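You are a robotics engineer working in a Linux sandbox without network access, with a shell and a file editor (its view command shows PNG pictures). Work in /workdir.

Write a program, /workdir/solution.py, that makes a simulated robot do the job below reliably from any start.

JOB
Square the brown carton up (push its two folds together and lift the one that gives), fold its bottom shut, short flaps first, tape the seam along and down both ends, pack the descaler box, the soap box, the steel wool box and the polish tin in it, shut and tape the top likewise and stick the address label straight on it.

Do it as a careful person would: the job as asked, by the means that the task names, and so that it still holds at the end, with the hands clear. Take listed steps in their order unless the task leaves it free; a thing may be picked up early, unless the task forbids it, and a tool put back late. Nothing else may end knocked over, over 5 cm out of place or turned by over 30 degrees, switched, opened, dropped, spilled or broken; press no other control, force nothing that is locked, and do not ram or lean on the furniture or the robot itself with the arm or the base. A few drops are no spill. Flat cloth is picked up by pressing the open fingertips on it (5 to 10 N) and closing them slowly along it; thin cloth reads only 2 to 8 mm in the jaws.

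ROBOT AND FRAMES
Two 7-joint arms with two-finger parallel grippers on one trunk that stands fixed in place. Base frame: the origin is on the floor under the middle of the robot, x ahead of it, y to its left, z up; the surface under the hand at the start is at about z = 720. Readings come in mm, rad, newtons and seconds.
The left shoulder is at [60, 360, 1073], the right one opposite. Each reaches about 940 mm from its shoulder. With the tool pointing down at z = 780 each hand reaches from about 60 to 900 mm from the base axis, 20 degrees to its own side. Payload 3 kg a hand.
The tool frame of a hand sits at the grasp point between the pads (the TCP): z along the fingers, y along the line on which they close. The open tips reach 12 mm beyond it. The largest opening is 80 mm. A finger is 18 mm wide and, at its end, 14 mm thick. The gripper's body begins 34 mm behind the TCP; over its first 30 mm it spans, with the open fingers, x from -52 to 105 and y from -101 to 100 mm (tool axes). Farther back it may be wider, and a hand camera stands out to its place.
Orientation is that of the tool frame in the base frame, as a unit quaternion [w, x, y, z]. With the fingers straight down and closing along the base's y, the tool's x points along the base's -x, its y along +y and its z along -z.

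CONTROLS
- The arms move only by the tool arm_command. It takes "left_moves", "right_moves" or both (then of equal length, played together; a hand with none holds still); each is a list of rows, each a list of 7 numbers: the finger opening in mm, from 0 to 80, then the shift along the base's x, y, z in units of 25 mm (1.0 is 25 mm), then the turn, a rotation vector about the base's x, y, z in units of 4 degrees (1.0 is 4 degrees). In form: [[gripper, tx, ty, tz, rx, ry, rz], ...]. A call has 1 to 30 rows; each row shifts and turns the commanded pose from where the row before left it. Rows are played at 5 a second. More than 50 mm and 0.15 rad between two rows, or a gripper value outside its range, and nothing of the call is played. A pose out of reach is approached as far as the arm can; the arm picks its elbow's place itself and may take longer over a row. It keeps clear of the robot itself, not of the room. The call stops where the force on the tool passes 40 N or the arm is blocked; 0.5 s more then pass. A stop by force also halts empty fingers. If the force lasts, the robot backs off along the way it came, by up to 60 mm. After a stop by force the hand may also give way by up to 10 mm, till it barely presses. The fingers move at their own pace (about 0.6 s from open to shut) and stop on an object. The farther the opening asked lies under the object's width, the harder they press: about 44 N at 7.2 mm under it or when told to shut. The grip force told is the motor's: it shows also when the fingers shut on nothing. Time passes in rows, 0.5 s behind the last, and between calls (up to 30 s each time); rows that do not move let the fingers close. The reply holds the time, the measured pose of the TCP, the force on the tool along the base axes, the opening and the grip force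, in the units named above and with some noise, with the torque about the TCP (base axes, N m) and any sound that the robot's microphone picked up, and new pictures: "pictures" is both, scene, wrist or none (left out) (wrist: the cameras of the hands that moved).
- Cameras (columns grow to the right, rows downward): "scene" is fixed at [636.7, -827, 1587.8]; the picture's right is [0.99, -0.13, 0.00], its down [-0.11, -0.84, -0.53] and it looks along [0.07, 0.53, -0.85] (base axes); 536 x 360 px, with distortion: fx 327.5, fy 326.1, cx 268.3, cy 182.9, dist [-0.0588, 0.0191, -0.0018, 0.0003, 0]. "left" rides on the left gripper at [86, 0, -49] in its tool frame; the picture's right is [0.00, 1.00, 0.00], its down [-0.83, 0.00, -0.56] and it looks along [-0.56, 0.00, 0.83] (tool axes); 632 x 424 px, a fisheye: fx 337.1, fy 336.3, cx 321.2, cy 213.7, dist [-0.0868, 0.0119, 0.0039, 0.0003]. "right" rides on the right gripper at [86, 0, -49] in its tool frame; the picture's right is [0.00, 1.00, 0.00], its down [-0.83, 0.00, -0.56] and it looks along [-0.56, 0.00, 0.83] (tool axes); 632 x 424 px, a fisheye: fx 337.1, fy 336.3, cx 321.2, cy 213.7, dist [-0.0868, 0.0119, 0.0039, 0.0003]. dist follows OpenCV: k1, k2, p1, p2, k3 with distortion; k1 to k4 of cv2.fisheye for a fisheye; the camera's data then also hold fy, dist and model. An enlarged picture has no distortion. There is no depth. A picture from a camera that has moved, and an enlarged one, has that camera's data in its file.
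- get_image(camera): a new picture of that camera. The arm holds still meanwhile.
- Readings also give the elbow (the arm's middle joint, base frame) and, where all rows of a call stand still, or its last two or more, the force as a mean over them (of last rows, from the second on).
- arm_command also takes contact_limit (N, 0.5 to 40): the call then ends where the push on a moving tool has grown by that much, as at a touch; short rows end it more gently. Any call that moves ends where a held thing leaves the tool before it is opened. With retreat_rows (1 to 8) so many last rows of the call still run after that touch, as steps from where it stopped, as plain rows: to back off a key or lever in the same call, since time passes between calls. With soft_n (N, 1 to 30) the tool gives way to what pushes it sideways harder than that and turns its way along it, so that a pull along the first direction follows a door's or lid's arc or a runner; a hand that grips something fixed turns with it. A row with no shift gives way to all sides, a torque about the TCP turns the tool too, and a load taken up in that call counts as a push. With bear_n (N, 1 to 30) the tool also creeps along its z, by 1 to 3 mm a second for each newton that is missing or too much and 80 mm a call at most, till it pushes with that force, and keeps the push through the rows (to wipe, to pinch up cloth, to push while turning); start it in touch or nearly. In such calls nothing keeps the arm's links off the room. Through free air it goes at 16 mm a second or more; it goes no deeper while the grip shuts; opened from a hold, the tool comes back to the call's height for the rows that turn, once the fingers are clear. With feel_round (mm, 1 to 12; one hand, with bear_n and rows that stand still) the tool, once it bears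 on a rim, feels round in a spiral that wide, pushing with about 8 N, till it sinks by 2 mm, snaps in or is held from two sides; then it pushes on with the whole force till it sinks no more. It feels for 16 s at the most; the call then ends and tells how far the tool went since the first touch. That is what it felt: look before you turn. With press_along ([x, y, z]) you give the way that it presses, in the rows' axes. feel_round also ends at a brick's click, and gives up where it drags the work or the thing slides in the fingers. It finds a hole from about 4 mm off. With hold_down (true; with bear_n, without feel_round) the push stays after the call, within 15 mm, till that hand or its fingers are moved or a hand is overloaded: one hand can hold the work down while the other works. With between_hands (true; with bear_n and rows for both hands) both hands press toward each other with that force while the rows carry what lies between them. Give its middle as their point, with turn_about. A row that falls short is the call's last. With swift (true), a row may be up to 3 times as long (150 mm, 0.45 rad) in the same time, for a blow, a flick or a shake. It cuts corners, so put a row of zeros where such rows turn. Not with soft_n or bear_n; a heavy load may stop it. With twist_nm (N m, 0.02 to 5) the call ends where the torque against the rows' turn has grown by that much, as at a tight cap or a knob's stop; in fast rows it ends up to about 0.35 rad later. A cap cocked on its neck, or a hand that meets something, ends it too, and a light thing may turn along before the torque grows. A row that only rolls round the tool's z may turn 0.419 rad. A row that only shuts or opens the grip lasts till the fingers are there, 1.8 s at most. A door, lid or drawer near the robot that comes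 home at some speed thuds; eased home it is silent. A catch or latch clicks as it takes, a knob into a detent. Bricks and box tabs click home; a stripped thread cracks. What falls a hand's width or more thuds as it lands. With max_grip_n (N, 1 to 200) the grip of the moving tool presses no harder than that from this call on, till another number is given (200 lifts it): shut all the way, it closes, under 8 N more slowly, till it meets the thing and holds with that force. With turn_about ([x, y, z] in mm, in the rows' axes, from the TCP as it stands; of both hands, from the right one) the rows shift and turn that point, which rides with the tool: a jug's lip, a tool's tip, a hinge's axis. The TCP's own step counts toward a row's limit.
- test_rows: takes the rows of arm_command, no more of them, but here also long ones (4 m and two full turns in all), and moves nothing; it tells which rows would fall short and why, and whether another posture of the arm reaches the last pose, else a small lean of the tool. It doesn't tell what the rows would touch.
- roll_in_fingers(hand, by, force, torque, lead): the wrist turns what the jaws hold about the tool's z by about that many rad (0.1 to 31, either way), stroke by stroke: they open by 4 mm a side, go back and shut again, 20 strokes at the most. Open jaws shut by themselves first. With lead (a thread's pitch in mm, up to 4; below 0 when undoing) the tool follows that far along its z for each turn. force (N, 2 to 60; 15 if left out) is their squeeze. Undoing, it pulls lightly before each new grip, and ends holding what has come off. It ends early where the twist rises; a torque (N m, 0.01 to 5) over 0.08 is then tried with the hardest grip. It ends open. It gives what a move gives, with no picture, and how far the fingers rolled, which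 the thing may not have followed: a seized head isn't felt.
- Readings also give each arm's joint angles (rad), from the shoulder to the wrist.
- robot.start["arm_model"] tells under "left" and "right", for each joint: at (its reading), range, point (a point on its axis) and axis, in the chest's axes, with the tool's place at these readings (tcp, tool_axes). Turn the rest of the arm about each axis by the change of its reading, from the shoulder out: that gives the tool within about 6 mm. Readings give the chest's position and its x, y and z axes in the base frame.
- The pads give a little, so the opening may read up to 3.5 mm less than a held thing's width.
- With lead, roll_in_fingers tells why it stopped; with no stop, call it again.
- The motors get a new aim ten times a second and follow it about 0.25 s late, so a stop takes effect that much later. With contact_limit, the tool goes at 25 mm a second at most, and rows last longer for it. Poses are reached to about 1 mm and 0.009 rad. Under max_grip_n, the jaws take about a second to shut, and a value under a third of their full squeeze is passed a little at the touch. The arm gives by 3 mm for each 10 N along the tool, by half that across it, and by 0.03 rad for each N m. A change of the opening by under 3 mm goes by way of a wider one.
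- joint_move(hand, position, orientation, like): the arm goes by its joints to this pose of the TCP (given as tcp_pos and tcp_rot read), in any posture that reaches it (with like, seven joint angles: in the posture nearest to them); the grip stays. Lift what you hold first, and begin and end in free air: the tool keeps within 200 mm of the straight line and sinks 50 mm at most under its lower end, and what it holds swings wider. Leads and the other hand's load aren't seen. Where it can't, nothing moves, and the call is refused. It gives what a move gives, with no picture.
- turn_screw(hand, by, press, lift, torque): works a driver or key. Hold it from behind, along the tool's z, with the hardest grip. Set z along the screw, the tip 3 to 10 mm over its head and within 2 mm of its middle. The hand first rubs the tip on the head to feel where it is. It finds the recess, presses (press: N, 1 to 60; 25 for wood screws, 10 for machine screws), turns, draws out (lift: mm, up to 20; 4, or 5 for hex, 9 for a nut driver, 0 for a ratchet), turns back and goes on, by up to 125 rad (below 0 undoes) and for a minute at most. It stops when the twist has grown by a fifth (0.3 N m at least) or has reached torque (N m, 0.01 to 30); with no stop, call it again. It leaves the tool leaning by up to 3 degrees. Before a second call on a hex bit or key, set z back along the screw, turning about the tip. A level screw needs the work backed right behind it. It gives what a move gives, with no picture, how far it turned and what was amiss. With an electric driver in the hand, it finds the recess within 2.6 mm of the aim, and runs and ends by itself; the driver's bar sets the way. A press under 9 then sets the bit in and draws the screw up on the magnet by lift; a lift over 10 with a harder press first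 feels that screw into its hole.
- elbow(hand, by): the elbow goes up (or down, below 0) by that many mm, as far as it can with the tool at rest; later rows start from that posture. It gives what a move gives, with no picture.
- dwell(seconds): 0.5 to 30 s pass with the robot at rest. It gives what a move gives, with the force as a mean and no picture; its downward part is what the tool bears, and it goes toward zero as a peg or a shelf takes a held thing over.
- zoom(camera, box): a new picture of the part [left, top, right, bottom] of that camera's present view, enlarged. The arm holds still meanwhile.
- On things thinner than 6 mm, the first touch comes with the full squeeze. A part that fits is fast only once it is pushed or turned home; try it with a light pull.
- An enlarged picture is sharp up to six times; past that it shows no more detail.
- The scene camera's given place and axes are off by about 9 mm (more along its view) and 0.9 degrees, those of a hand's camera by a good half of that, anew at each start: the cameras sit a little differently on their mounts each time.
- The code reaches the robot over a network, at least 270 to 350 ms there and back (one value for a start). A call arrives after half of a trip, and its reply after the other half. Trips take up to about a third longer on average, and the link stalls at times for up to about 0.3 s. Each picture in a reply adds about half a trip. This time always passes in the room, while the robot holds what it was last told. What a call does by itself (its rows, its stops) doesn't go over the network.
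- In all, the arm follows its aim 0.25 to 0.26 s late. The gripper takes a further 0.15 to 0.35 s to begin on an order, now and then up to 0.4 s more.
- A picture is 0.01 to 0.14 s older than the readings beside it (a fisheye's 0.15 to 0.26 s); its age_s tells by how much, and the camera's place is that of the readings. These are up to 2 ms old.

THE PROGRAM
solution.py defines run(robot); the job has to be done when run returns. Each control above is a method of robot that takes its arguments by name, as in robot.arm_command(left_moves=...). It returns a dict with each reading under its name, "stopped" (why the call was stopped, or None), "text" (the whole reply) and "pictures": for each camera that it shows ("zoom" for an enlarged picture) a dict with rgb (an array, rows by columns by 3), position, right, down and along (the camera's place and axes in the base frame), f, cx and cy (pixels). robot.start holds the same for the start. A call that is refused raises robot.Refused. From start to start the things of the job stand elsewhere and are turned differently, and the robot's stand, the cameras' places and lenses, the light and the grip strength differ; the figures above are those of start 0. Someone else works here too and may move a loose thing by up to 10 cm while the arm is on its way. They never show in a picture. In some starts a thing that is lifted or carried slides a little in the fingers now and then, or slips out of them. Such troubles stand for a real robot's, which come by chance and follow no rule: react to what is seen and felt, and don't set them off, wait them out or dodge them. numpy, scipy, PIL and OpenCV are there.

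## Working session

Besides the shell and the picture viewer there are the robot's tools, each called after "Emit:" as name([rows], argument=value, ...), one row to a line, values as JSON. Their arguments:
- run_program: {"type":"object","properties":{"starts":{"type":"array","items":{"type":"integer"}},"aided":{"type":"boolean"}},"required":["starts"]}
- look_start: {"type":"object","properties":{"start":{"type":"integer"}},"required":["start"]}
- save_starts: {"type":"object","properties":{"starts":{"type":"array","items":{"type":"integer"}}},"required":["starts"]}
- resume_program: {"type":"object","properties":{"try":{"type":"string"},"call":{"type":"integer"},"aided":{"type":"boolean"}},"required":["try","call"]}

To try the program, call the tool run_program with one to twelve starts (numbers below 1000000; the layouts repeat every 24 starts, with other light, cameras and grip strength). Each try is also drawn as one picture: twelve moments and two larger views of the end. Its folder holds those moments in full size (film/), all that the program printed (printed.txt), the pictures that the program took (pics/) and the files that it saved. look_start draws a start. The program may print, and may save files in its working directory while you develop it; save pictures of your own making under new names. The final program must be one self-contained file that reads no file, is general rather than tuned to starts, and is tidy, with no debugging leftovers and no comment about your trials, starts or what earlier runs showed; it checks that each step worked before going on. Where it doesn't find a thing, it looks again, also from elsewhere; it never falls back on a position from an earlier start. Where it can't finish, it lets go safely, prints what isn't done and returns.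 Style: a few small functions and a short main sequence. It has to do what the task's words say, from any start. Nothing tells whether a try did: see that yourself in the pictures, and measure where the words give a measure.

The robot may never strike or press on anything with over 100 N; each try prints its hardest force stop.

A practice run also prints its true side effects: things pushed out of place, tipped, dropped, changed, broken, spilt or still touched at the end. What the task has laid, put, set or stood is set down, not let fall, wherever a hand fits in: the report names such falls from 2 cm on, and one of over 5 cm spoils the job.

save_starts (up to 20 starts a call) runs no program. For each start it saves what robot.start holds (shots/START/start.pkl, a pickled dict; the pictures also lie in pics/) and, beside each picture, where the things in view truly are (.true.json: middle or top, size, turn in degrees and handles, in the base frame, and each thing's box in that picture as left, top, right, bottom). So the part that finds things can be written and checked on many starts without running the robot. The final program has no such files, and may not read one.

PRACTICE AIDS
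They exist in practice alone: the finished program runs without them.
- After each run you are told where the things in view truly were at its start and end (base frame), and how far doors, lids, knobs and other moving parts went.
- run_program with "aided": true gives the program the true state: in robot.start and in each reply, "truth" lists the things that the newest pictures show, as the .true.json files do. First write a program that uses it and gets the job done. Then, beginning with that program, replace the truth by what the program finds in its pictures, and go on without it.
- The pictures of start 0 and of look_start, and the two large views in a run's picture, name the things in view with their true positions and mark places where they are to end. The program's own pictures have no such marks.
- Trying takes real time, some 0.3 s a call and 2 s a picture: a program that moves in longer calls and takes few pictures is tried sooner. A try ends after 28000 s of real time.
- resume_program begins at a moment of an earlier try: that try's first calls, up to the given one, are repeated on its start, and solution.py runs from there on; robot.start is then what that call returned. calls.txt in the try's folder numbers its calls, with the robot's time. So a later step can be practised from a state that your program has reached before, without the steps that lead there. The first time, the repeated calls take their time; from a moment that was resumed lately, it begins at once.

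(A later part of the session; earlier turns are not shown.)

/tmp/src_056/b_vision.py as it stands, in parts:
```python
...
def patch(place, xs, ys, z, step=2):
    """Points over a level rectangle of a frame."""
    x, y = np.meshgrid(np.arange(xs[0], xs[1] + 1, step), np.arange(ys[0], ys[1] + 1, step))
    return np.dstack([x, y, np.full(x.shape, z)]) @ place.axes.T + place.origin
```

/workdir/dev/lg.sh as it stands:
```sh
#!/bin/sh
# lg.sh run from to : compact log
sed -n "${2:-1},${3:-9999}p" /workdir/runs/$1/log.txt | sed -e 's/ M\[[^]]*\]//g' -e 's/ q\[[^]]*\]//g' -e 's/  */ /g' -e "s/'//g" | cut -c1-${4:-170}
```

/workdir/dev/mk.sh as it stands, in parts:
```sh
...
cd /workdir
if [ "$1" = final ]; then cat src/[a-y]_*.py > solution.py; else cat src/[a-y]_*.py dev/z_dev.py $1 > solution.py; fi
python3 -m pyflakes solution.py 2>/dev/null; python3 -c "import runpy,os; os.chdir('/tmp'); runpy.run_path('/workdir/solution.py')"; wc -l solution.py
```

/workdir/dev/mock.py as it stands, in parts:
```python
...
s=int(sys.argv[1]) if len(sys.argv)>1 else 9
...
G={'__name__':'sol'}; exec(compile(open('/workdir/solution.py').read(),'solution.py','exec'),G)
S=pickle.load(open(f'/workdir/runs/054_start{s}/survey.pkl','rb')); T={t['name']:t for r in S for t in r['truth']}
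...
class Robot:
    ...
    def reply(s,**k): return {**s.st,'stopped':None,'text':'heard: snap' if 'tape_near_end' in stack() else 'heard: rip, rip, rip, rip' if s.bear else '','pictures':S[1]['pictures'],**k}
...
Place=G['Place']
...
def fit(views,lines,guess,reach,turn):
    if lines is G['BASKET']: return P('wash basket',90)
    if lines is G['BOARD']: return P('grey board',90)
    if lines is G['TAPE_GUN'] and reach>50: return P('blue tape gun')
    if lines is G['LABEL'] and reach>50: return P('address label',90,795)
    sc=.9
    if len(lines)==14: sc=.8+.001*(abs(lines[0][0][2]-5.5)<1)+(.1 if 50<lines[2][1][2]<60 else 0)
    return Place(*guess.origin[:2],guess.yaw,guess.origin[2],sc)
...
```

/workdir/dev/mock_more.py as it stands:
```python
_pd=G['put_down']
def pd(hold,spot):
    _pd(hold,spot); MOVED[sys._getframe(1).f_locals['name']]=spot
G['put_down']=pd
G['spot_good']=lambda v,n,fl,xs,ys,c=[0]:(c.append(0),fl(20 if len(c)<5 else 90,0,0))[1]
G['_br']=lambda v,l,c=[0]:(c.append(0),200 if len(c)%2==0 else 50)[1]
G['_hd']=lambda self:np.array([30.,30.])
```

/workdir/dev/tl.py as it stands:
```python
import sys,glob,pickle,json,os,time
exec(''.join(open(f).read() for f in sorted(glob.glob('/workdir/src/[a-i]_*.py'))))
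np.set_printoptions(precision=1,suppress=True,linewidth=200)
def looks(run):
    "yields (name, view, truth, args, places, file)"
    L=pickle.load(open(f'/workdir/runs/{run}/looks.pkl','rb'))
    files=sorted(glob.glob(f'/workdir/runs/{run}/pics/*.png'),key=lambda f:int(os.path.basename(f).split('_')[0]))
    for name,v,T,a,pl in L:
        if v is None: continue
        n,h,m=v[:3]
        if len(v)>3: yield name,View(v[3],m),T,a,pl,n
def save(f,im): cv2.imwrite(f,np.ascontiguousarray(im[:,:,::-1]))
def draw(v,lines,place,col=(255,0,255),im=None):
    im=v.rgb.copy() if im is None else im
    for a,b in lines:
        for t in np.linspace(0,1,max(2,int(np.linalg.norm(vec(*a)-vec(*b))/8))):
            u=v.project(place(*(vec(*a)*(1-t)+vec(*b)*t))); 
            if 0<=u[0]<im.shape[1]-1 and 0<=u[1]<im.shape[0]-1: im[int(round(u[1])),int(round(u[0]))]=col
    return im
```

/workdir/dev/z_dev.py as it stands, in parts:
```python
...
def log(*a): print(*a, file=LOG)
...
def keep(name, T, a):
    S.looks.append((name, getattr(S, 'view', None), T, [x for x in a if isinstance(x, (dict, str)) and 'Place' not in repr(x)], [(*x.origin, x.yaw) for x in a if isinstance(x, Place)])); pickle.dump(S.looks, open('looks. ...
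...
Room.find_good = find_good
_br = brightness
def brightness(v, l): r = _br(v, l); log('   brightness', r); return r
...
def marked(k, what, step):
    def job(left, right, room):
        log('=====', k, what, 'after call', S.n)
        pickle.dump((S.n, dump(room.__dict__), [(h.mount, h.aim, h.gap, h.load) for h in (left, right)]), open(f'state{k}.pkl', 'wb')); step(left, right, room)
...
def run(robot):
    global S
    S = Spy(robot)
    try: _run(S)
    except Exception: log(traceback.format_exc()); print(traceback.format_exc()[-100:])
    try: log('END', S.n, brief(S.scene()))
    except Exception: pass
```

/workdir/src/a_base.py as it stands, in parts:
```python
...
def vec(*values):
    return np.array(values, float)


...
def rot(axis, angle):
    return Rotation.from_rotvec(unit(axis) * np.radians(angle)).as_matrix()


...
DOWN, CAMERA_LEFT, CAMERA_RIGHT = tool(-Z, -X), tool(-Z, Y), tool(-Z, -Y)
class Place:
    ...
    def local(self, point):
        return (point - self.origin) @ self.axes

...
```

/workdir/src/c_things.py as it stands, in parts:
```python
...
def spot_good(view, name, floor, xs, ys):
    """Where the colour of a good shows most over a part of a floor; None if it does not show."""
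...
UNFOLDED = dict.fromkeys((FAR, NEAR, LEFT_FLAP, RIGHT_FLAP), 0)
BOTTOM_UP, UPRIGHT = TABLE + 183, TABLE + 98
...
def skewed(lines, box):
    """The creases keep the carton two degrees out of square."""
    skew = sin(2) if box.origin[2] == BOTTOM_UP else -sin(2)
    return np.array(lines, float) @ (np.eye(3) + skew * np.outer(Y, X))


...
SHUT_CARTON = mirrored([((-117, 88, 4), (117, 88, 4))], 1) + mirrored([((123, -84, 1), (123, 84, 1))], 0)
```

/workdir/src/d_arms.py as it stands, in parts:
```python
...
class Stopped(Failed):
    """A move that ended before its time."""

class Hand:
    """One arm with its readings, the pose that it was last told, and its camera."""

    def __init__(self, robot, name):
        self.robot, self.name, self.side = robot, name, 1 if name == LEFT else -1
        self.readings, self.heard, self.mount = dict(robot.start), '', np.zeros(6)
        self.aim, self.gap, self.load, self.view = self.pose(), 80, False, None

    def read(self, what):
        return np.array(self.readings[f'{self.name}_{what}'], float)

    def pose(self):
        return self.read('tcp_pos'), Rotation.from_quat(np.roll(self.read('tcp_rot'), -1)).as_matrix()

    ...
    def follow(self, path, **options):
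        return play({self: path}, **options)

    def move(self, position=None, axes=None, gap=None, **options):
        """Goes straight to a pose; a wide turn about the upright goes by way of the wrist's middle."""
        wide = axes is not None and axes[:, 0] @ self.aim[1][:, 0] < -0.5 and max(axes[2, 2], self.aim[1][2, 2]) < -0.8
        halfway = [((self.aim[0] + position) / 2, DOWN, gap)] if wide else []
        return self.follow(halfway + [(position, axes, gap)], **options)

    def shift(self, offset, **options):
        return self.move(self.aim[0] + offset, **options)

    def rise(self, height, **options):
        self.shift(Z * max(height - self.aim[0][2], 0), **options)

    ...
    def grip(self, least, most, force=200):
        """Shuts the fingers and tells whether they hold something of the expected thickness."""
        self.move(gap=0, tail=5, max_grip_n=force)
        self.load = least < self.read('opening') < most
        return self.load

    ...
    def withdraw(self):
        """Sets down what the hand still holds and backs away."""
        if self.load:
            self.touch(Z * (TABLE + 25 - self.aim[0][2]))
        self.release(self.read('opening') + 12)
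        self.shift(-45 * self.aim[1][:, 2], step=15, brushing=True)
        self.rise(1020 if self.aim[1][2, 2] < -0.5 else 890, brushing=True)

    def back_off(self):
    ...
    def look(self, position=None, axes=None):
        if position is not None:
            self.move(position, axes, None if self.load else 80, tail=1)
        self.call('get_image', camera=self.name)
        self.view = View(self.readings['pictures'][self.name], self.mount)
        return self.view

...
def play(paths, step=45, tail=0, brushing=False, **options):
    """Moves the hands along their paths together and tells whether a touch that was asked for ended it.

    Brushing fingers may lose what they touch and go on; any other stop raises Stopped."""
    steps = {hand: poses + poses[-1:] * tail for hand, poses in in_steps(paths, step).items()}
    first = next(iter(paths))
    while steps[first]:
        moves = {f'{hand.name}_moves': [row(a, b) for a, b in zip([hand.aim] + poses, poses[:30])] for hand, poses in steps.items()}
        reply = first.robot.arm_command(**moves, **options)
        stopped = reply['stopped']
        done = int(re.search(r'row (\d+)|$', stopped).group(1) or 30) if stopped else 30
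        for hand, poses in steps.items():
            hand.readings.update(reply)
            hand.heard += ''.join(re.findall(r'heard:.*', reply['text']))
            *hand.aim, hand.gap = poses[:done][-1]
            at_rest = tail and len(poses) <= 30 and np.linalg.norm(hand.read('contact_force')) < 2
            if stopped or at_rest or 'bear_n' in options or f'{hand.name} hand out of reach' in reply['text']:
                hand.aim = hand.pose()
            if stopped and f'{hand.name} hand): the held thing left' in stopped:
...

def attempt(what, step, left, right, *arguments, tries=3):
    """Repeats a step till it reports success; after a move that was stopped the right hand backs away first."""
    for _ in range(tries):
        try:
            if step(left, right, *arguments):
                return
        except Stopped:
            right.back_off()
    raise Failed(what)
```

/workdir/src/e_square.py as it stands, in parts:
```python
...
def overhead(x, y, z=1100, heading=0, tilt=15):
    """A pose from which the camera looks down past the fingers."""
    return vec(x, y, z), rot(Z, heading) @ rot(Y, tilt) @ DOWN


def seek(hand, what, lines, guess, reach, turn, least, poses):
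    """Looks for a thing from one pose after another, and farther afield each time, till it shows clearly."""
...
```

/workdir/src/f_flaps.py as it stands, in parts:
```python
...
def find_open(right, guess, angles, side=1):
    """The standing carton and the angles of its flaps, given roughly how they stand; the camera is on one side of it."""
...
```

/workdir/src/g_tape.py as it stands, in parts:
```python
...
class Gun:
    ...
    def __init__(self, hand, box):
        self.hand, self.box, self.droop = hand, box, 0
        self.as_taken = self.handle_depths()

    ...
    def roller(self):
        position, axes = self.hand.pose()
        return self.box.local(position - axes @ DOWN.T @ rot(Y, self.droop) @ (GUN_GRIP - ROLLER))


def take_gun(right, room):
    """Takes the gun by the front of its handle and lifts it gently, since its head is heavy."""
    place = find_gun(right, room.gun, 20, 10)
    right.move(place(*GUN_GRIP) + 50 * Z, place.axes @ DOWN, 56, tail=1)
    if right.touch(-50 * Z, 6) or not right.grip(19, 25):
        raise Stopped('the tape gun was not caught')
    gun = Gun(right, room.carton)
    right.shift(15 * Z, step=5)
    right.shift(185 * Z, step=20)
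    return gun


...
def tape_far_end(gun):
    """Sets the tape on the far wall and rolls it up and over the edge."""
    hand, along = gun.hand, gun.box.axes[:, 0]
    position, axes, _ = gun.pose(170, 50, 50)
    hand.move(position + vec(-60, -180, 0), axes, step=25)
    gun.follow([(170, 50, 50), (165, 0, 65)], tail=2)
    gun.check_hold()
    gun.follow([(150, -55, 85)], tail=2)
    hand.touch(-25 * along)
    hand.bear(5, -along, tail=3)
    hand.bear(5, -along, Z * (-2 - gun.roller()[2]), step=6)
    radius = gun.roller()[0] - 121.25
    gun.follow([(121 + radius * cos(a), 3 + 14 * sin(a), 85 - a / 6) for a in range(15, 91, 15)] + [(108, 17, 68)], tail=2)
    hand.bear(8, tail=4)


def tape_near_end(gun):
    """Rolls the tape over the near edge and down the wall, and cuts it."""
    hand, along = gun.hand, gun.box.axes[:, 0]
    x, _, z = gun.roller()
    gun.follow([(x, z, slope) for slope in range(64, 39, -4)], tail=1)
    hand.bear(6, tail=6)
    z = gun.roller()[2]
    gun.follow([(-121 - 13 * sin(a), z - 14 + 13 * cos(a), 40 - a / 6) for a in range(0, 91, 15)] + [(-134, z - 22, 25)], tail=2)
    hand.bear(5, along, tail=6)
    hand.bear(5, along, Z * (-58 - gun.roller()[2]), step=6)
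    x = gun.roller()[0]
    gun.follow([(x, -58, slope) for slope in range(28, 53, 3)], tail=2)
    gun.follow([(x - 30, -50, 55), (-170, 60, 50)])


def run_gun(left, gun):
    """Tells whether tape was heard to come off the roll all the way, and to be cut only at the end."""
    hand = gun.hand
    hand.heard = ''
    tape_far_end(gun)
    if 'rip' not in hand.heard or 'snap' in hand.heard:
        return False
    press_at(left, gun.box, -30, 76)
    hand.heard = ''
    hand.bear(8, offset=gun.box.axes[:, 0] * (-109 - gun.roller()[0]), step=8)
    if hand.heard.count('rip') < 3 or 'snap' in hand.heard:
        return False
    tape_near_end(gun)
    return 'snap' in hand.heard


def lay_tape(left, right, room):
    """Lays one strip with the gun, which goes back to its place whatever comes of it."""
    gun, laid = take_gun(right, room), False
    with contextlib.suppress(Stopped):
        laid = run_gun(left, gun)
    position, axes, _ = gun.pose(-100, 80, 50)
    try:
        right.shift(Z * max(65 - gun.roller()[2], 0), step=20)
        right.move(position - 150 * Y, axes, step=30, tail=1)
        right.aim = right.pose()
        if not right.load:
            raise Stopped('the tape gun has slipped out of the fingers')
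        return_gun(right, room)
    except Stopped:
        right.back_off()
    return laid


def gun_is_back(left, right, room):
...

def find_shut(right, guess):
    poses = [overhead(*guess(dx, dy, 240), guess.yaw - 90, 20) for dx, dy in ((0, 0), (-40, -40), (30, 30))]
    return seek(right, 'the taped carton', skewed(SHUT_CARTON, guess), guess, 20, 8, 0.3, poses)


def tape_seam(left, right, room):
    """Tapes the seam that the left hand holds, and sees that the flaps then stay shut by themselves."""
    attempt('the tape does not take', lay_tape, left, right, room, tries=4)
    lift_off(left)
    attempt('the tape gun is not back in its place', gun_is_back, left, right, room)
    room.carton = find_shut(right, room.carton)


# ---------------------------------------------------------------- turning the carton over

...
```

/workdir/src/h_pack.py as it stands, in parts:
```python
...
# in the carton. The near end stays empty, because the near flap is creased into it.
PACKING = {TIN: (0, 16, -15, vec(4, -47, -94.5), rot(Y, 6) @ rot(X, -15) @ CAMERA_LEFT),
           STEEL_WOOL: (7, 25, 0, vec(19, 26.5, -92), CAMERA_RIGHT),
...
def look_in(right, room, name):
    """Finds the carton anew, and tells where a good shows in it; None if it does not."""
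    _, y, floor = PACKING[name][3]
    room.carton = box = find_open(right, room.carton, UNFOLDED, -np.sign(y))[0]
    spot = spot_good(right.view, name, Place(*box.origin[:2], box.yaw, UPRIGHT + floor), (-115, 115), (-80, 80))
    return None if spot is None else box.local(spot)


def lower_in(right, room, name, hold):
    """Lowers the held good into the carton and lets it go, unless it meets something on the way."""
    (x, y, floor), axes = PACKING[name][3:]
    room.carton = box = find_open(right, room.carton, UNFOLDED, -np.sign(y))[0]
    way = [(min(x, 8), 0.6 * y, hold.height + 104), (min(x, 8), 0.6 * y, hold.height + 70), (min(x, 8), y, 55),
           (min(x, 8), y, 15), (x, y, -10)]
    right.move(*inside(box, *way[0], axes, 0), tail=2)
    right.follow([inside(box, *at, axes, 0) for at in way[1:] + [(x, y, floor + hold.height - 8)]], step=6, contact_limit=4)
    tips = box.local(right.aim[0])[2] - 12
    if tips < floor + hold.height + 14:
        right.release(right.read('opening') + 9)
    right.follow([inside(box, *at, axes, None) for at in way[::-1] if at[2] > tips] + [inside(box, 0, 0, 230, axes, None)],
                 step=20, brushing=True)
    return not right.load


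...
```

```bash
cd /workdir && cat > dev/ed.py <<'E'
def sub(f,a,b):
    f='/workdir/'+f; s=open(f).read(); assert s.count(a)==1,(f,a,s.count(a)); open(f,'w').write(s.replace(a,b))
def between(f,a,b,new):
    f='/workdir/'+f; s=open(f).read(); i=s.index(a); j=s.index(b,i) if b else len(s); open(f,'w').write(s[:i]+new+s[j:])
E
python3 - <<'E'
exec(open('dev/ed.py').read())
f='src/d_arms.py'
sub(f,'''class Hand:
''','''class Short(Stopped):
    """A move that ended at a pose out of reach."""


class Hand:
''')
between(f,"        stopped = reply['stopped']\n","def attempt",'''        stopped, short = reply['stopped'] or '', ''.join(re.findall(r'\\w+ hand out of reach.*', reply['text']))
        done, lost = int(re.search(r'row (\\d+)|$', stopped + short).group(1) or 30), 'left the tool' in stopped
        for hand, poses in steps.items():
            hand.readings.update(reply)
            hand.heard += ''.join(re.findall(r'heard:.*', reply['text']))
            *hand.aim, hand.gap = poses[:done][-1]
            at_rest = tail and len(poses) <= 30 and np.linalg.norm(hand.read('contact_force')) < 2
            if stopped or at_rest or 'bear_n' in options or f'{hand.name} hand' in short:
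                hand.aim = hand.pose()
            hand.load &= not (lost and f'{hand.name} hand' in stopped)
        if lost and brushing:
            return play({hand: poses[done:] or poses[-1:] for hand, poses in steps.items()}, step, 0, brushing, **options)
        if stopped and (lost or 'contact_limit' not in options):
            raise Stopped(stopped)
        if short and not stopped and any(np.linalg.norm(poses[-1][0] - hand.aim[0]) > 15 for hand, poses in steps.items()):
            raise Short(short)
        if stopped or short:
            return bool(stopped)
        steps = {hand: poses[30:] for hand, poses in steps.items()}
    return False


''')
sub(f,'''            self.move(position, axes, None if self.load else 80, tail=1)
''','''            with contextlib.suppress(Short):
                self.move(position, axes, None if self.load else 80, tail=1)
''')
sub(f,"        self.load = least < self.read('opening') < most\n","        self.load = bool(least < self.read('opening') < most)\n")
sub(f,'''        self.shift(-45 * self.aim[1][:, 2], step=15, brushing=True)
        self.rise(1020 if self.aim[1][2, 2] < -0.5 else 890, brushing=True)
''','''        with contextlib.suppress(Short):
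            self.shift(-45 * self.aim[1][:, 2], step=15, brushing=True)
        with contextlib.suppress(Short):
            self.rise(1020 if self.aim[1][2, 2] < -0.5 else 890, brushing=True)
''')
f='src/g_tape.py'
sub(f,'''    right.shift(185 * Z, step=20)
''','''    right.follow([(right.aim[0] + vec(-5, 5, 30), None, 0), (vec(620, room.carton.origin[1] - 300, 940), None, 0)], step=18)
''')
sub(f,'''    gun.follow([(150, -55, 85)], tail=2)
''','''    gun.follow([(150, -gun.depth, 85)], tail=2)
''')
sub(f,"Z * (-58 - gun.roller()[2])","Z * (-gun.depth - gun.roller()[2])")
sub(f,"gun.follow([(x, -58, slope)","gun.follow([(x, -gun.depth, slope)")
sub(f,"(x - 30, -50, 55)","(x - 30, 8 - gun.depth, 55)")
sub(f,'''        self.as_taken =''','''        self.depth = 56 if box.origin[2] == BOTTOM_UP else 45
        self.as_taken =''')
sub(f,"if 'rip' not in hand.heard or 'snap' in hand.heard:","if hand.heard.split('snap')[-1].count('rip') < 2:")
sub(f,'''    return laid

''','''    room.carton = find_shut(right, room.carton)
    return laid and shows_tape(right.view, room.carton)

''')
between(f,"def find_shut","def tape_seam","")
sub(f,"def lay_tape(",'''def find_shut(right, guess):
    poses = [overhead(*guess(dx, dy, 240), guess.yaw - 90, 20) for dx, dy in ((0, 0), (-40, -40), (30, 30))]
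    return seek(right, 'the shut carton', skewed(SHUT_CARTON, guess), guess, 20, 8, 0.3, poses)


def shows_tape(view, box):
    """The tape's colour is deeper than the card's; it must show on both sides of the seam from end to end."""
    def depth(y):
        colours = view.colours(patch(box, (-105, 105), (y - 2, y + 2), 7))
        return np.median(1 - colours.min(-1) / (colours.max(-1) + 1), 0)
    return np.mean(np.minimum(depth(-12), depth(12)) > np.median(depth(-55)) + 0.12) > 0.9


def lay_tape(''')
f='src/h_pack.py'
sub(f,"TIN: (0, 16, -15, vec(4, -47, -94.5), rot(Y, 6) @ rot(X, -15) @ CAMERA_LEFT)","TIN: (0, 19, -13, vec(1, -45, -94.5), rot(Y, 8) @ rot(X, -13) @ CAMERA_LEFT)")
between(f,"    room.carton = box = find_open(right, room.carton, UNFOLDED, -np.sign(y))[0]\n    spot","def lower_in",'''    for side in (-np.sign(y), np.sign(y)):
        room.carton = box = find_open(right, room.carton, UNFOLDED, side)[0]
        spot = spot_good(right.view, name, Place(*box.origin[:2], box.yaw, UPRIGHT + floor), (-115, 115), (-80, 80))
        if spot is not None:
            return box.local(spot)


''')
f='dev/z_dev.py'
sub(f,"    try: log('END'",'''    try:
        if S.aided and getattr(S, 'room', None) and S.room[2].carton.origin[2] == UPRIGHT:
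            _, right, room = S.room; b = room.carton; right.rise(1050)
            for at, h in (((-215, 0, 130), -90), ((0, 0, 250), -90), ((180, -20, 110), -130)): right.look(*overhead(*b(*at), h, 0)); keep('inspect', {}, [])
            right.move(*overhead(600, -600, 1080))
    except Exception: log(traceback.format_exc())
    try: log('END\'''')
sub(f,"log('=====', k,","S.room = (left, right, room); log('=====', k,")
sub(f,"_br = brightness","_st = shows_tape\ndef shows_tape(v, b): r = _st(v, b); log('   shows tape', r); return r\n_br = brightness")
E
cat >> dev/mock_more.py <<'E'
G['_st']=lambda v,b:True
E
sh dev/mk.sh && python3 dev/mock.py 9; python3 dev/t_plan.py | tail -30; python3 - <<'E'
exec(open('/workdir/dev/tl.py').read())
for r in ('062_start3','062_start12','062_start9','058_start0','058_start3'):
    for name,v,T,a,pl,n in looks(r):
        if name=='find_shut':
            g=Place(pl[0][0],pl[0][1],pl[0][3],pl[0][2]); b=fit([v],skewed(SHUT_CARTON,g),g,20,8)
            def depth(y):
                colours = v.colours(patch(b, (-105, 105), (y - 2, y + 2), 7))
                return np.median(1 - colours.min(-1) / (colours.max(-1) + 1), 0)
            print(r,'%.2f'%b.score,shows_tape(v,b),[np.percentile(depth(y),[0,50,100]).round(2).tolist() for y in (-55,-12,12)])
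E
```

```text
1503 solution.py
451 959s   r[683,-362,1068] F[1,1,0] M[0.0,0.0,-0.0] g80.0  
453 961s   r[682,-543,928] F[1,1,0] M[0.0,0.0,-0.0] g80.0  
455 966s   r[600,-600,1080] F[1,1,0] M[0.0,0.0,-0.0] g80.0  
END 455 ([755.0, -222.0, 722.0], -84.0, 0) {'backwall': 178}
Stopped: the label is not straight. Not done: stick the label on
clock 965.8000000000004
0 box-380 bsk205 po:Rt0h19r-0p-13 st:Rt0h25r-0p0 so:Rt0h16r-0p0 de:Rt0h30r-0p0 5s
1 box-315 bsk305 po:Rt60h19r-6p-13 st:Rt0h25r6p0 so:Rt0h16r-0p0 de:Rt0h30r-0p0 5s
2 box-315 bsk305 po:Rt0h19r-0p-13 st:Rt0h25r-0p0 so:Rt0h16r-0p0 de:Rt0h30r6p0 5s
3 box-315 bsk305 po:Rt0h19r-0p-13 st:Lt0h28r-6p0->(623,76,78,0) st:Rt0h25r-0p0 so:Rt0h16r-0p0 de:Rt0h30r-0p0 5s
4 box-335 bsk205 po:Rt0h19r-0p-13 st:Rt0h25r-0p0 so:Rt0h16r-0p0 de:Rt0h36r-0p0 3s
5 box-315 bsk355 po:Rt0h19r-0p-13 st:Rt0h25r-0p0 so:Rt0h16r12p0->(647,88,-14,6) so:Rt0h16r-0p0 de:Lt0h30r-0p0->(719,64,-14,6) de:Rt0h30r-0p-6 4s
6 box-315 bsk305 po:Rt60h19r0p-13 st:Rt0h25r-0p0 so:Rt0h16r-12p0->(683,64,82,6) so:Rt0h16r-0p0 de:Rt0h30r-0p0 4s
7 box-315 bsk355 po:Rt0h19r-0p-13 st:Rt0h25r-0p0 so:Rt0h16r18p0->(623,88,-3,6) so:Rt0h16r-0p0 de:Lt0h36r-0p0->(707,88,-3,6) de:Rt0h30r-0p-6 4s
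8 box-315 bsk305 po:Rt0h19r-0p-13 st:Rt0h25r-0p0 so:Rt0h18r12p0->(623,40,-5,6) so:Rt0h16r-0p0 de:Rt0h30r6p-6 4s
9 box-315 bsk355 po:Rt0h19r-0p-13 st:Rt0h25r-0p0 so:Rt0h16r18p0->(623,88,-5,6) so:Rt0h16r-0p0 de:Lt0h36r-0p0->(707,88,-5,6) de:Rt0h30r-0p-6 4s
10 box-315 bsk305 po:Rt0h19r-0p-13 st:Rt0h25r-0p0 so:Rt0h16r12p0->(647,40,0,6) so:Rt0h16r-0p0 de:Lt0h36r-0p0->(743,40,0,6) de:Rt0h30r-0p-6 5s
11 box-340 bsk205 po:Rt-60h19r-0p-13 st:Rt0h25r-0p0 so:Rt0h16r-0p0 de:Rt0h30r-0p0 3s
12 box-315 bsk305 po:Rt0h19r-0p-13 st:Rt0h25r-0p0 so:Rt0h16r-0p0 de:Rt0h30r-0p0 3s
13 box-315 bsk305 po:Rt0h19r-0p-13 st:Rt0h25r-0p0 so:Rt0h16r12p0->(623,40,-2,6) so:Rt0h16r-0p0 de:Rt0h30r6p-6 4s
14 box-315 bsk305 po:Rt0h19r-0p-13 st:Rt0h25r-0p0 so:Rt0h16r-0p0 de:Rt0h30r-0p0 3s
15 box-315 bsk305 po:Rt0h19r-0p-13 st:Rt0h25r-0p0 so:Rt0h16r-0p0 de:Rt0h30r-0p-6 3s
16 box-315 bsk305 po:Rt30h19r-0p-13 st:Rt0h25r-0p0 so:Rt0h16r-18p0->(731,52,53,6) so:Rt0h16r-0p-6 de:Rt0h30r-0p0 4s
17 box-315 bsk205 po:Rt0h19r-0p-13 st:Rt0h25r-0p0 so:Rt0h16r18p0->(659,-56,-2,6) so:Rt0h16r-0p0 de:Rt0h30r6p0 4s
18 box-315 bsk255 po:Rt0h19r-0p-13 st:Rt0h25r-0p0 so:Rt0h18r12p0->(599,-8,-10,6) so:Rt0h16r-0p0 de:Rt0h36r-0p0 4s
19 box-315 bsk305 po:Rt0h19r-0p-13 st:Rt0h25r-0p0 so:Rt0h18r12p0->(635,40,-16,6) so:Rt0h16r-0p0 de:Rt0h30r6p-6 4s
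20 box-315 bsk305 po:Rt0h19r-0p-13 st:Rt0h25r-0p0 so:Rt0h16r12p0->(623,40,0,6) so:Rt0h16r-0p0 de:Rt0h30r6p-6 4s
062_start3 0.58 True [[0.49, 0.5, 0.51], [0.74, 0.77, 0.8], [0.72, 0.77, 0.79]]
062_start12 0.65 True [[0.43, 0.44, 0.46], [0.7, 0.73, 0.76], [0.68, 0.73, 0.75]]
062_start9 0.67 True [[0.47, 0.48, 0.49], [0.73, 0.76, 0.78], [0.7, 0.75, 0.78]]
058_start0 0.65 True [[0.48, 0.49, 0.5], [0.72, 0.77, 0.79], [0.7, 0.76, 0.79]]
```

Emit:
run_program(starts=[4,12,16,8], aided=true)

```text
start 4: the program ran to its end; ended at 281 s after 130 calls; force stops 1, the hardest at 42 N; side effects: none; picture: runs/063_start4/film.png
truly, at the start (base frame, mm): brown carton middle [667.0, -359.0, 722.0], turned -89.0 degrees; descaler box middle [725.0, -41.0, 751.0], turned 4.0 degrees; brown carton inside top [622.0, -361.0, 808.0], turned -89.0 degrees; soap box middle [615.0, -49.0, 742.0], turned 4.0 degrees; steel wool box middle [732.0, -132.0, 747.0], turned 4.0 degrees; polish tin middle [622.0, -141.0, 741.0], turned -86.0 degrees; address label middle [874.0, -74.0, 795.0], turned -97.0 degrees; brown carton front bottom flap middle [573.0, -362.0, 722.0], turned to 0.0 degrees (shut 90.0, open 0.0); brown carton left bottom flap middle [576.0, -327.0, 729.0], turned to 0.0 degrees (shut 90.0, open 0.0); brown carton back bottom flap middle [577.0, -532.0, 732.0], turned to 0.0 degrees (shut 90.0, open 0.0); brown carton left wall middle [666.0, -324.0, 729.0], turned to 2.0 degrees (shut 90.0, open 0.0); brown carton back wall middle [671.0, -529.0, 732.0], turned to 178.0 degrees (shut 90.0, open 0.0); brown carton right wall middle [672.0, -565.0, 725.0], turned to 2.0 degrees (shut 90.0, open 0.0); brown carton left top flap middle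 [756.0, -322.0, 729.0], turned to 0.0 degrees (shut 90.0, open 0.0); brown carton front top flap middle [761.0, -357.0, 722.0], turned to 0.0 degrees (shut 90.0, open 0.0); brown carton back top flap middle [765.0, -527.0, 732.0], turned to 0.0 degrees (shut 90.0, open 0.0)
truly, at the end (base frame, mm): brown carton middle [612.0, -353.0, 722.0], turned -92.0 degrees; descaler box middle [725.0, -41.0, 751.0], turned 4.0 degrees; brown carton inside top [567.0, -352.0, 808.0], turned -92.0 degrees; soap box middle [615.0, -49.0, 742.0], turned 4.0 degrees; steel wool box middle [732.0, -132.0, 747.0], turned 4.0 degrees; polish tin middle [622.0, -141.0, 741.0], turned -86.0 degrees; address label middle [874.0, -74.0, 795.0], turned -97.0 degrees; brown carton left wall middle [612.0, -318.0, 729.0], turned to 2.0 degrees (shut 90.0, open 0.0); brown carton left bottom flap middle [523.0, -316.0, 728.0], turned to 0.2 degrees (shut 90.0, open 0.0); brown carton left top flap middle [702.0, -321.0, 728.0], turned to 0.2 degrees (shut 90.0, open 0.0); grey board middle [674.0, -90.0, 723.0], turned -86.0 degrees; brown carton front bottom flap middle [518.0, -351.0, 722.0], turned to 0.1 degrees (shut 90.0, open 0.0); brown carton front top flap middle [705.0, -356.0, 722.0], turned to 0.1 degrees (shut 90.0, open 0.0); label feeder middle [900.0, -77.0, 757.0], turned -97.0 degrees; brown carton back wall middle [607.0, -523.0, 732.0], turned to 178.0 degrees (shut 90.0, open 0.0); brown carton back top flap middle [701.0, -526.0, 731.0], turned to 0.4 degrees (shut 90.0, open 0.0)
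truly, parts that move: brown carton front bottom flap turns from 90 (shut) to 0 (open) degrees: 0 at the start, 0 to 0.1 on the way, 0.1 at the end; brown carton left bottom flap turns from 90 (shut) to 0 (open) degrees: 0 at the start, 0 to 0.2 on the way, 0.2 at the end; brown carton back bottom flap turns from 90 (shut) to 0 (open) degrees: 0 at the start, 0 to 0.4 on the way, 0.4 at the end; brown carton left wall turns from 90 (shut) to 0 (open) degrees: 2 at the start, 2 to 3 on the way, 2 at the end; brown carton back wall turns from 90 (shut) to 0 (open) degrees: 178 at the start, 177 to 178 on the way, 178 at the end; brown carton right wall turns from 90 (shut) to 0 (open) degrees: 2 at the start, 2 to 3 on the way, 2 at the end; brown carton left top flap turns from 90 (shut) to 0 (open) degrees: 0 at the start, 0 to 0.2 on the way, 0.2 at the end; brown carton front top flap turns from 90 (shut) to 0 (open) degrees: 0 at the start, 0 to 0.1 on the way, 0.1 at the end
Stopped: the flat carton does not slide to the edge. Not done: square the carton up, fold the bottom shut, tape the bottom, turn the carton over, pack the goods, fold the top shut, tape the top, stick the label on

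start 12: the program ran to its end; ended at 1145 s after 484 calls; force stops 0; side effects: none; picture: runs/063_start12/film.png
truly, at the start (base frame, mm): brown carton middle [709.0, -298.0, 722.0], turned -89.0 degrees; descaler box middle [634.0, -58.0, 751.0], turned -170.0 degrees; brown carton inside top [665.0, -299.0, 808.0], turned -89.0 degrees; soap box middle [743.0, -40.0, 742.0], turned -170.0 degrees; steel wool box middle [619.0, 32.0, 747.0], turned -170.0 degrees; polish tin middle [727.0, 51.0, 741.0], turned 100.0 degrees; address label middle [872.0, 68.0, 795.0], turned -108.0 degrees; brown carton back bottom flap middle [618.0, -470.0, 732.0], turned to 0.0 degrees (shut 90.0, open 0.0); grey board middle [681.0, -5.0, 723.0], turned 100.0 degrees; brown carton right bottom flap middle [623.0, -505.0, 725.0], turned to -0.0 degrees (shut 90.0, open 0.0); brown carton front bottom flap middle [615.0, -300.0, 722.0], turned to 0.0 degrees (shut 90.0, open 0.0); brown carton left bottom flap middle [619.0, -265.0, 729.0], turned to 0.0 degrees (shut 90.0, open 0.0); brown carton back wall middle [712.0, -468.0, 732.0], turned to 178.0 degrees (shut 90.0, open 0.0); orange t-shirt middle [678.0, 315.0, 751.0]; brown carton right wall middle [712.0, -504.0, 725.0], turned to 2.0 degrees (shut 90.0, open 0.0); brown carton left wall middle [709.0, -263.0, 729.0], turned to 2.0 degrees (shut 90.0, open 0.0)
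truly, at the end (base frame, mm): brown carton middle [614.0, -233.0, 772.0], turned -2.0 degrees; descaler box middle [618.0, -290.0, 780.0], turned -91.0 degrees; soap box middle [619.0, -282.0, 739.0], turned -92.0 degrees; steel wool box middle [704.0, -291.0, 748.0], turned -92.0 degrees; polish tin middle [611.0, -366.0, 739.0], turned 9.0 degrees; address label middle [617.0, -276.0, 825.0], turned -92.0 degrees; brown carton back top flap middle [617.0, -363.0, 823.0], turned to 89.7 degrees (shut 90.0, open 0.0); brown carton back wall middle [615.0, -406.0, 772.0], turned to 92.1 degrees (shut 90.0, open 0.0); blue tape gun middle [721.0, -692.0, 749.0], turned -9.0 degrees; orange t-shirt middle [678.0, 315.0, 751.0]; brown carton right top flap middle [693.0, -323.0, 819.0], turned to 89.8 degrees (shut 90.0, open 0.0); brown carton left top flap middle [536.0, -316.0, 817.0], turned to 93.2 degrees (shut 90.0, open 0.0); brown carton front top flap middle [613.0, -276.0, 823.0], turned to 90.1 degrees (shut 90.0, open 0.0); brown carton back bottom flap middle [617.0, -363.0, 722.0], turned to 90.0 degrees (shut 90.0, open 0.0); brown carton left wall middle [493.0, -316.0, 772.0], turned to 87.9 degrees (shut 90.0, open 0.0); brown carton right wall middle [737.0, -323.0, 772.0], turned to 87.9 degrees (shut 90.0, open 0.0)
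truly, parts that move: brown carton back bottom flap turns from 90 (shut) to 0 (open) degrees: 0 at the start, -3.1 to 90.3 on the way, 90 at the end; brown carton right bottom flap turns from 90 (shut) to 0 (open) degrees: -0 at the start, -0 to 155.3 on the way, 89.8 at the end; brown carton front bottom flap turns from 90 (shut) to 0 (open) degrees: 0 at the start, 0 to 90.4 on the way, 90 at the end; brown carton left bottom flap turns from 90 (shut) to 0 (open) degrees: 0 at the start, 0 to 157.2 on the way, 89.7 at the end; brown carton back wall turns from 90 (shut) to 0 (open) degrees: 178 at the start, 47.3 to 178 on the way, 92.1 at the end; brown carton right wall turns from 90 (shut) to 0 (open) degrees: 2 at the start, 2 to 132.7 on the way, 87.9 at the end; brown carton left wall turns from 90 (shut) to 0 (open) degrees: 2 at the start, 2 to 132.7 on the way, 87.9 at the end; brown carton left top flap turns from 90 (shut) to 0 (open) degrees: 0 at the start, 0 to 156.6 on the way, 93.2 at the end

start 16: the program ran to its end; ended at 1060 s after 447 calls; force stops 0; side effects: none; picture: runs/063_start16/film.png
truly, at the start (base frame, mm): brown carton middle [659.0, -281.0, 722.0], turned -85.0 degrees; descaler box middle [749.0, -57.0, 751.0], turned -97.0 degrees; brown carton inside top [614.0, -284.0, 808.0], turned -85.0 degrees; soap box middle [762.0, 52.0, 742.0], turned -97.0 degrees; steel wool box middle [658.0, -46.0, 747.0], turned -97.0 degrees; polish tin middle [671.0, 63.0, 741.0], turned 173.0 degrees; address label middle [879.0, 39.0, 795.0], turned -76.0 degrees; brown carton front bottom flap middle [565.0, -288.0, 722.0], turned to 0.0 degrees (shut 90.0, open 0.0); brown carton back bottom flap middle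 [579.0, -458.0, 732.0], turned to 0.0 degrees (shut 90.0, open 0.0); brown carton left bottom flap middle [566.0, -253.0, 729.0], turned to 0.0 degrees (shut 90.0, open 0.0); brown carton left wall middle [656.0, -246.0, 729.0], turned to 2.0 degrees (shut 90.0, open 0.0); brown carton back wall middle [673.0, -450.0, 732.0], turned to 178.0 degrees (shut 90.0, open 0.0); brown carton left top flap middle [746.0, -238.0, 729.0], turned to 0.0 degrees (shut 90.0, open 0.0); brown carton front top flap middle [752.0, -273.0, 722.0], turned to 0.0 degrees (shut 90.0, open 0.0); brown carton back top flap middle [766.0, -442.0, 732.0], turned to 0.0 degrees (shut 90.0, open 0.0)
truly, at the end (base frame, mm): brown carton middle [625.0, -229.0, 772.0], turned -2.0 degrees; descaler box middle [627.0, -287.0, 780.0], turned -92.0 degrees; soap box middle [629.0, -278.0, 739.0], turned -92.0 degrees; steel wool box middle [716.0, -287.0, 748.0], turned -92.0 degrees; polish tin middle [621.0, -355.0, 739.0], turned 46.0 degrees; address label middle [625.0, -271.0, 825.0], turned -92.0 degrees; brown carton back top flap middle [626.0, -359.0, 823.0], turned to 89.9 degrees (shut 90.0, open 0.0); brown carton back wall middle [624.0, -402.0, 772.0], turned to 92.0 degrees (shut 90.0, open 0.0); blue tape gun middle [723.0, -675.0, 749.0], turned -5.0 degrees; orange t-shirt middle [678.0, 315.0, 751.0]; brown carton left top flap middle [546.0, -311.0, 818.0], turned to 91.3 degrees (shut 90.0, open 0.0); brown carton right top flap middle [703.0, -320.0, 819.0], turned to 89.9 degrees (shut 90.0, open 0.0); brown carton front top flap middle [624.0, -272.0, 823.0], turned to 90.2 degrees (shut 90.0, open 0.0); brown carton left wall middle [503.0, -311.0, 772.0], turned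 to 88.0 degrees (shut 90.0, open 0.0); brown carton back bottom flap middle [626.0, -359.0, 722.0], turned to 90.0 degrees (shut 90.0, open 0.0)
truly, parts that move: brown carton front bottom flap turns from 90 (shut) to 0 (open) degrees: 0 at the start, 0 to 90.4 on the way, 90 at the end; brown carton back bottom flap turns from 90 (shut) to 0 (open) degrees: 0 at the start, -3.1 to 90.3 on the way, 90 at the end; brown carton left bottom flap turns from 90 (shut) to 0 (open) degrees: 0 at the start, 0 to 155.1 on the way, 89.7 at the end; brown carton left wall turns from 90 (shut) to 0 (open) degrees: 2 at the start, 2 to 132.3 on the way, 88 at the end; brown carton back wall turns from 90 (shut) to 0 (open) degrees: 178 at the start, 47.7 to 178 on the way, 92 at the end; brown carton left top flap turns from 90 (shut) to 0 (open) degrees: 0 at the start, 0 to 166.5 on the way, 91.3 at the end; brown carton front top flap turns from 90 (shut) to 0 (open) degrees: 0 at the start, -4.1 to 90.3 on the way, 90.2 at the end; brown carton back top flap turns from 90 (shut) to 0 (open) degrees: 0 at the start, -6.8 to 90.3 on the way, 89.9 at the end

start 8: the program ran to its end; ended at 1244 s after 530 calls; force stops 0; side effects: none; picture: runs/063_start8/film.png
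truly, at the start (base frame, mm): brown carton middle [684.0, -276.0, 722.0], turned -67.0 degrees; descaler box middle [734.0, 75.0, 751.0], turned -5.0 degrees; brown carton inside top [643.0, -294.0, 808.0], turned -67.0 degrees; soap box middle [625.0, 84.0, 742.0], turned -5.0 degrees; steel wool box middle [727.0, -17.0, 747.0], turned -5.0 degrees; polish tin middle [617.0, -8.0, 741.0], turned -95.0 degrees; address label middle [864.0, 68.0, 795.0], turned -89.0 degrees; brown carton back bottom flap middle [664.0, -469.0, 732.0], turned to 0.0 degrees (shut 90.0, open 0.0); orange t-shirt middle [678.0, 315.0, 751.0]; brown carton front bottom flap middle [597.0, -313.0, 722.0], turned to 0.0 degrees (shut 90.0, open 0.0); brown carton left bottom flap middle [587.0, -279.0, 729.0], turned to 0.0 degrees (shut 90.0, open 0.0); brown carton right bottom flap middle [682.0, -500.0, 725.0], turned to -0.0 degrees (shut 90.0, open 0.0); grey board middle [676.0, 34.0, 723.0], turned -95.0 degrees; brown carton back wall middle [750.0, -432.0, 732.0], turned to 178.0 degrees (shut 90.0, open 0.0); brown carton left wall middle [670.0, -244.0, 729.0], turned to 2.0 degrees (shut 90.0, open 0.0); wash basket middle [800.0, 305.0, 762.0], turned -90.0 degrees
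truly, at the end (base frame, mm): brown carton middle [648.0, -231.0, 772.0], turned -4.0 degrees; descaler box middle [657.0, -291.0, 780.0], turned 88.0 degrees; soap box middle [653.0, -285.0, 739.0], turned 88.0 degrees; steel wool box middle [740.0, -293.0, 748.0], turned 87.0 degrees; polish tin middle [643.0, -360.0, 739.0], turned 170.0 degrees; address label middle [633.0, -275.0, 825.0], turned -94.0 degrees; brown carton back top flap middle [645.0, -361.0, 823.0], turned to 89.8 degrees (shut 90.0, open 0.0); brown carton back wall middle [642.0, -405.0, 772.0], turned to 92.1 degrees (shut 90.0, open 0.0); blue tape gun middle [726.0, -686.0, 749.0], turned 27.0 degrees; orange t-shirt middle [678.0, 315.0, 751.0]; brown carton left top flap middle [566.0, -311.0, 817.0], turned to 93.0 degrees (shut 90.0, open 0.0); brown carton right top flap middle [723.0, -324.0, 819.0], turned to 89.9 degrees (shut 90.0, open 0.0); brown carton front top flap middle [645.0, -274.0, 823.0], turned to 90.2 degrees (shut 90.0, open 0.0); brown carton left wall middle [523.0, -310.0, 772.0], turned to 87.9 degrees (shut 90.0, open 0.0); brown carton back bottom flap middle [645.0, -361.0, 722.0], turned to 90.0 degrees (shut 90.0, open 0.0); brown carton right wall middle [767.0, -326.0, 772.0], turned to 87.9 degrees (shut 90.0, open 0.0)
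truly, parts that move: brown carton back bottom flap turns from 90 (shut) to 0 (open) degrees: 0 at the start, -3.1 to 90.4 on the way, 90 at the end; brown carton front bottom flap turns from 90 (shut) to 0 (open) degrees: 0 at the start, -1.6 to 90.4 on the way, 90 at the end; brown carton left bottom flap turns from 90 (shut) to 0 (open) degrees: 0 at the start, 0 to 154.7 on the way, 89.7 at the end; brown carton right bottom flap turns from 90 (shut) to 0 (open) degrees: -0 at the start, -1.4 to 155.1 on the way, 89.8 at the end; brown carton back wall turns from 90 (shut) to 0 (open) degrees: 178 at the start, 46.7 to 178 on the way, 92.1 at the end; brown carton left wall turns from 90 (shut) to 0 (open) degrees: 2 at the start, 2 to 133.3 on the way, 87.9 at the end; brown carton left top flap turns from 90 (shut) to 0 (open) degrees: 0 at the start, 0 to 155 on the way, 93 at the end; brown carton front top flap turns from 90 (shut) to 0 (open) degrees: 0 at the start, -2.5 to 90.4 on the way, 90.2 at the end
```

```bash
cd /workdir; cp -r src /tmp/src_063; python3 - <<'E'
exec(open('/workdir/dev/tl.py').read())
rows=[]
for r in ('063_start12','063_start16','063_start8'):
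    ims=[v.rgb[:340,40:600] for name,v,T,a,pl,n in looks(r) if name=='inspect']
    rows.append(np.hstack(ims))
save('view/h.png',np.vstack(rows))
E
dev/lg.sh 063_start4 22 95 190
```

```text
 ERR(0.4,-0.4/-0.4)
19 54s __init__/park:578 l[483,260,1082] F[0,0,1] g79.8 
===== 0 square the carton up after call 19
20 57s make_square/draw_near:609 r[673,-442,794] F[0,0,1] g70.1 
21 58s make_square/draw_near:610 r[672,-442,750] F[-1,0,-1] g70.1 
22 61s make_square/draw_near:611 B r[673,-442,746] F[-1,0,8] g70.4 
23 63s make_square/draw_near:612 B r[607,-420,746] F[2,-1,6] g69.4 
24 64s make_square/draw_near:613 r[604,-418,812] F[0,0,0] g69.9 
25 68s draw_near/find_flat:586 r[618,-426,1097] F[0,0,0] g80.0 
 flat ((607.8,-336.4/0.1 s0.53), 2) ([607.0, -339.0, 722.0], -90.0, 0) {backwall: 178}
 ERR(0.8,2.6/0.1)
27 73s make_square/push_folds:624 l[610,-202,866] F[0,0,1] g0.0 r[610,-650,862] F[0,0,0] g0.0 
28 76s make_square/push_folds:624 l[612,-205,751] F[0,0,0] g0.0 r[610,-651,748] F[0,2,1] g0.0 
29 78s make_square/push_folds:624 l[606,-199,734] F[0,0,0] g0.0 r[606,-650,736] F[0,0,1] g0.0 
30 79s make_square/push_folds:626 l[606,-214,733] F[0,0,0] g0.0 
31 81s make_square/push_folds:627 r[605,-639,737] F[0,-1,0] g0.0 touch 
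32 84s make_square/push_folds:633 l[610,-213,733] F[-3,17,5] g0.0 r[605,-640,737] F[0,-17,0] g0.0 
33 86s make_square/push_folds:633 l[613,-215,733] F[-4,36,10] g0.0 r[604,-641,740] F[0,-31,1] g0.0 
34 87s make_square/push_folds:633 l[614,-214,734] F[-1,4,2] g14.5 r[604,-641,740] F[0,-1,1] g0.0 STOP row 2 (left hand): the force on the tool passed its limit at 42 N (the readings are from
35 89s back_off/withdraw:385 r[604,-642,740] F[1,-1,0] g12.0 
36 91s back_off/withdraw:387 r[604,-641,784] F[-1,0,0] g11.9 
37 93s back_off/withdraw:389 r[605,-640,1021] F[1,0,0] g11.9 
38 96s square_up/back_off:393 J r[560,-641,1080] F[1,-1,0] g11.9 
39 98s make_square/find_flat:586 r[620,-422,1099] F[0,0,1] g79.6 
 flat ((616.4,-341.4/-0.7 s0.54), 2) ([616.0, -344.0, 722.0], -91.0, 0) {backwall: 178}
 ERR(0.4,2.6/0.3)
41 104s make_square/push_folds:624 l[619,-208,861] F[0,-1,0] g0.0 r[612,-654,862] F[0,-1,0] g0.0 
42 106s make_square/push_folds:624 l[617,-208,747] F[0,0,0] g0.0 r[611,-655,750] F[0,0,0] g0.0 
43 108s make_square/push_folds:624 l[620,-207,736] F[-1,0,1] g0.0 r[613,-655,738] F[0,0,0] g0.0 
44 110s make_square/push_folds:626 l[619,-223,736] F[-1,1,1] g0.0 
45 112s make_square/push_folds:627 r[613,-648,737] F[0,0,0] g0.0 touch 
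46 114s make_square/push_folds:633 l[620,-219,735] F[0,11,1] g0.1 r[612,-646,737] F[0,-12,0] g0.0 
47 115s make_square/push_folds:633 l[620,-219,735] F[0,15,2] g0.1 r[612,-646,737] F[-1,-15,0] g0.0 TXT [left hand out of reach, approached as far as the arm can: row 2 (row 2: the arm is str
48 117s back_off/withdraw:385 r[612,-646,738] F[0,-14,0] g12.3 
49 119s back_off/withdraw:387 r[612,-643,784] F[0,-11,1] g12.3 
50 121s back_off/withdraw:389 r[614,-638,1019] F[0,0,0] g12.3 
51 124s square_up/back_off:393 J r[560,-637,1080] F[-1,0,0] g12.3 
52 126s make_square/find_flat:586 r[621,-424,1098] F[0,0,0] g79.8 
 flat ((614.0,-352.4/-0.3 s0.55), 2) ([613.0, -355.0, 722.0], -90.0, 0) {backwall: 178}
 ERR(1.0,2.6/-0.3)
54 132s make_square/draw_near:609 r[613,-441,797] F[-1,0,0] g70.0 
55 133s make_square/draw_near:610 r[614,-440,753] F[0,0,0] g70.0 
56 136s make_square/draw_near:611 B r[614,-440,746] F[-1,0,6] g70.1 
57 137s make_square/draw_near:612 B r[609,-425,746] F[0,-6,8] g69.8 
58 138s make_square/draw_near:613 r[607,-421,811] F[-1,0,-1] g70.0 
59 142s draw_near/find_flat:586 r[619,-422,1097] F[0,0,0] g79.8 
 flat ((612.6,-350.8/-0.9 s0.55), 2) ([612.0, -353.0, 722.0], -91.0, 0) {backwall: 178}
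 ERR(0.6,2.2/0.1)
61 146s make_square/draw_near:609 r[613,-434,794] F[0,-1,0] g69.8 
62 148s make_square/draw_near:610 r[612,-436,752] F[0,0,0] g69.8 
63 150s make_square/draw_near:611 B r[612,-436,746] F[-3,1,7] g69.3 
64 151s make_square/draw_near:612 B r[610,-424,746] F[0,-7,9] g69.9 
65 153s make_square/draw_near:613 r[611,-420,811] F[0,0,2] g69.9 
66 156s draw_near/find_flat:586 r[618,-421,1097] F[1,-1,-1] g79.8 
 flat ((612.3,-350.7/-1.2 s0.55), 2) ([612.0, -353.0, 722.0], -91.0, 0) {backwall: 178}
 ERR(0.3,2.3/-0.2)
68 160s make_square/draw_near:609 r[611,-434,795] F[0,-1,1] g69.5 
69 162s make_square/draw_near:610 r[612,-435,751] F[0,0,0] g69.5 
70 164s make_square/draw_near:611 B r[612,-435,746] F[0,0,7] g69.6 
71 165s make_square/draw_near:612 B r[611,-421,746] F[1,-6,8] g69.9 
72 167s make_square/draw_near:613 r[608,-417,810] F[0,0,0] g69.7 
73 170s draw_near/find_flat:586 r[618,-422,1096] F[0,1,0] g79.9 
 flat ((612.3,-351.1/-1.5 s0.55), 2) ([612.0, -353.0, 722.0], -91.0, 0) {backwall: 178}
 ERR(0.3,1.9/-0.5)
75 174s make_square/draw_near:609 r[611,-438,796] F[1,0,0] g69.9 
76 176s make_square/draw_near:610 r[611,-437,753] F[0,-1,0] g69.9 
77 178s make_square/draw_near:611 B r[611,-437,746] F[-3,0,7] g70.6 
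78 180s make_square/draw_near:612 B r[610,-423,746] F[-1,-6,9] g69.8 
79 181s make_square/draw_near:613 r[608,-421,811] F[0,-1,0] g69.7 
80 184s draw_near/find_flat:586 r[619,-422,1096] F[0,1,0] g79.9 
 flat ((612.7,-350.8/-1.4 s0.55), 2) ([612.0, -353.0, 722.0], -91.0, 0) {backwall: 178}
 ERR(0.7,2.2/-0.4)
82 189s make_square/draw_near:609 r[611,-436,797] F[0,0,0] g70.1 
83 190s make_square/draw_near:610 r[610,-437,752] F[0,0,0] g70.1 
```

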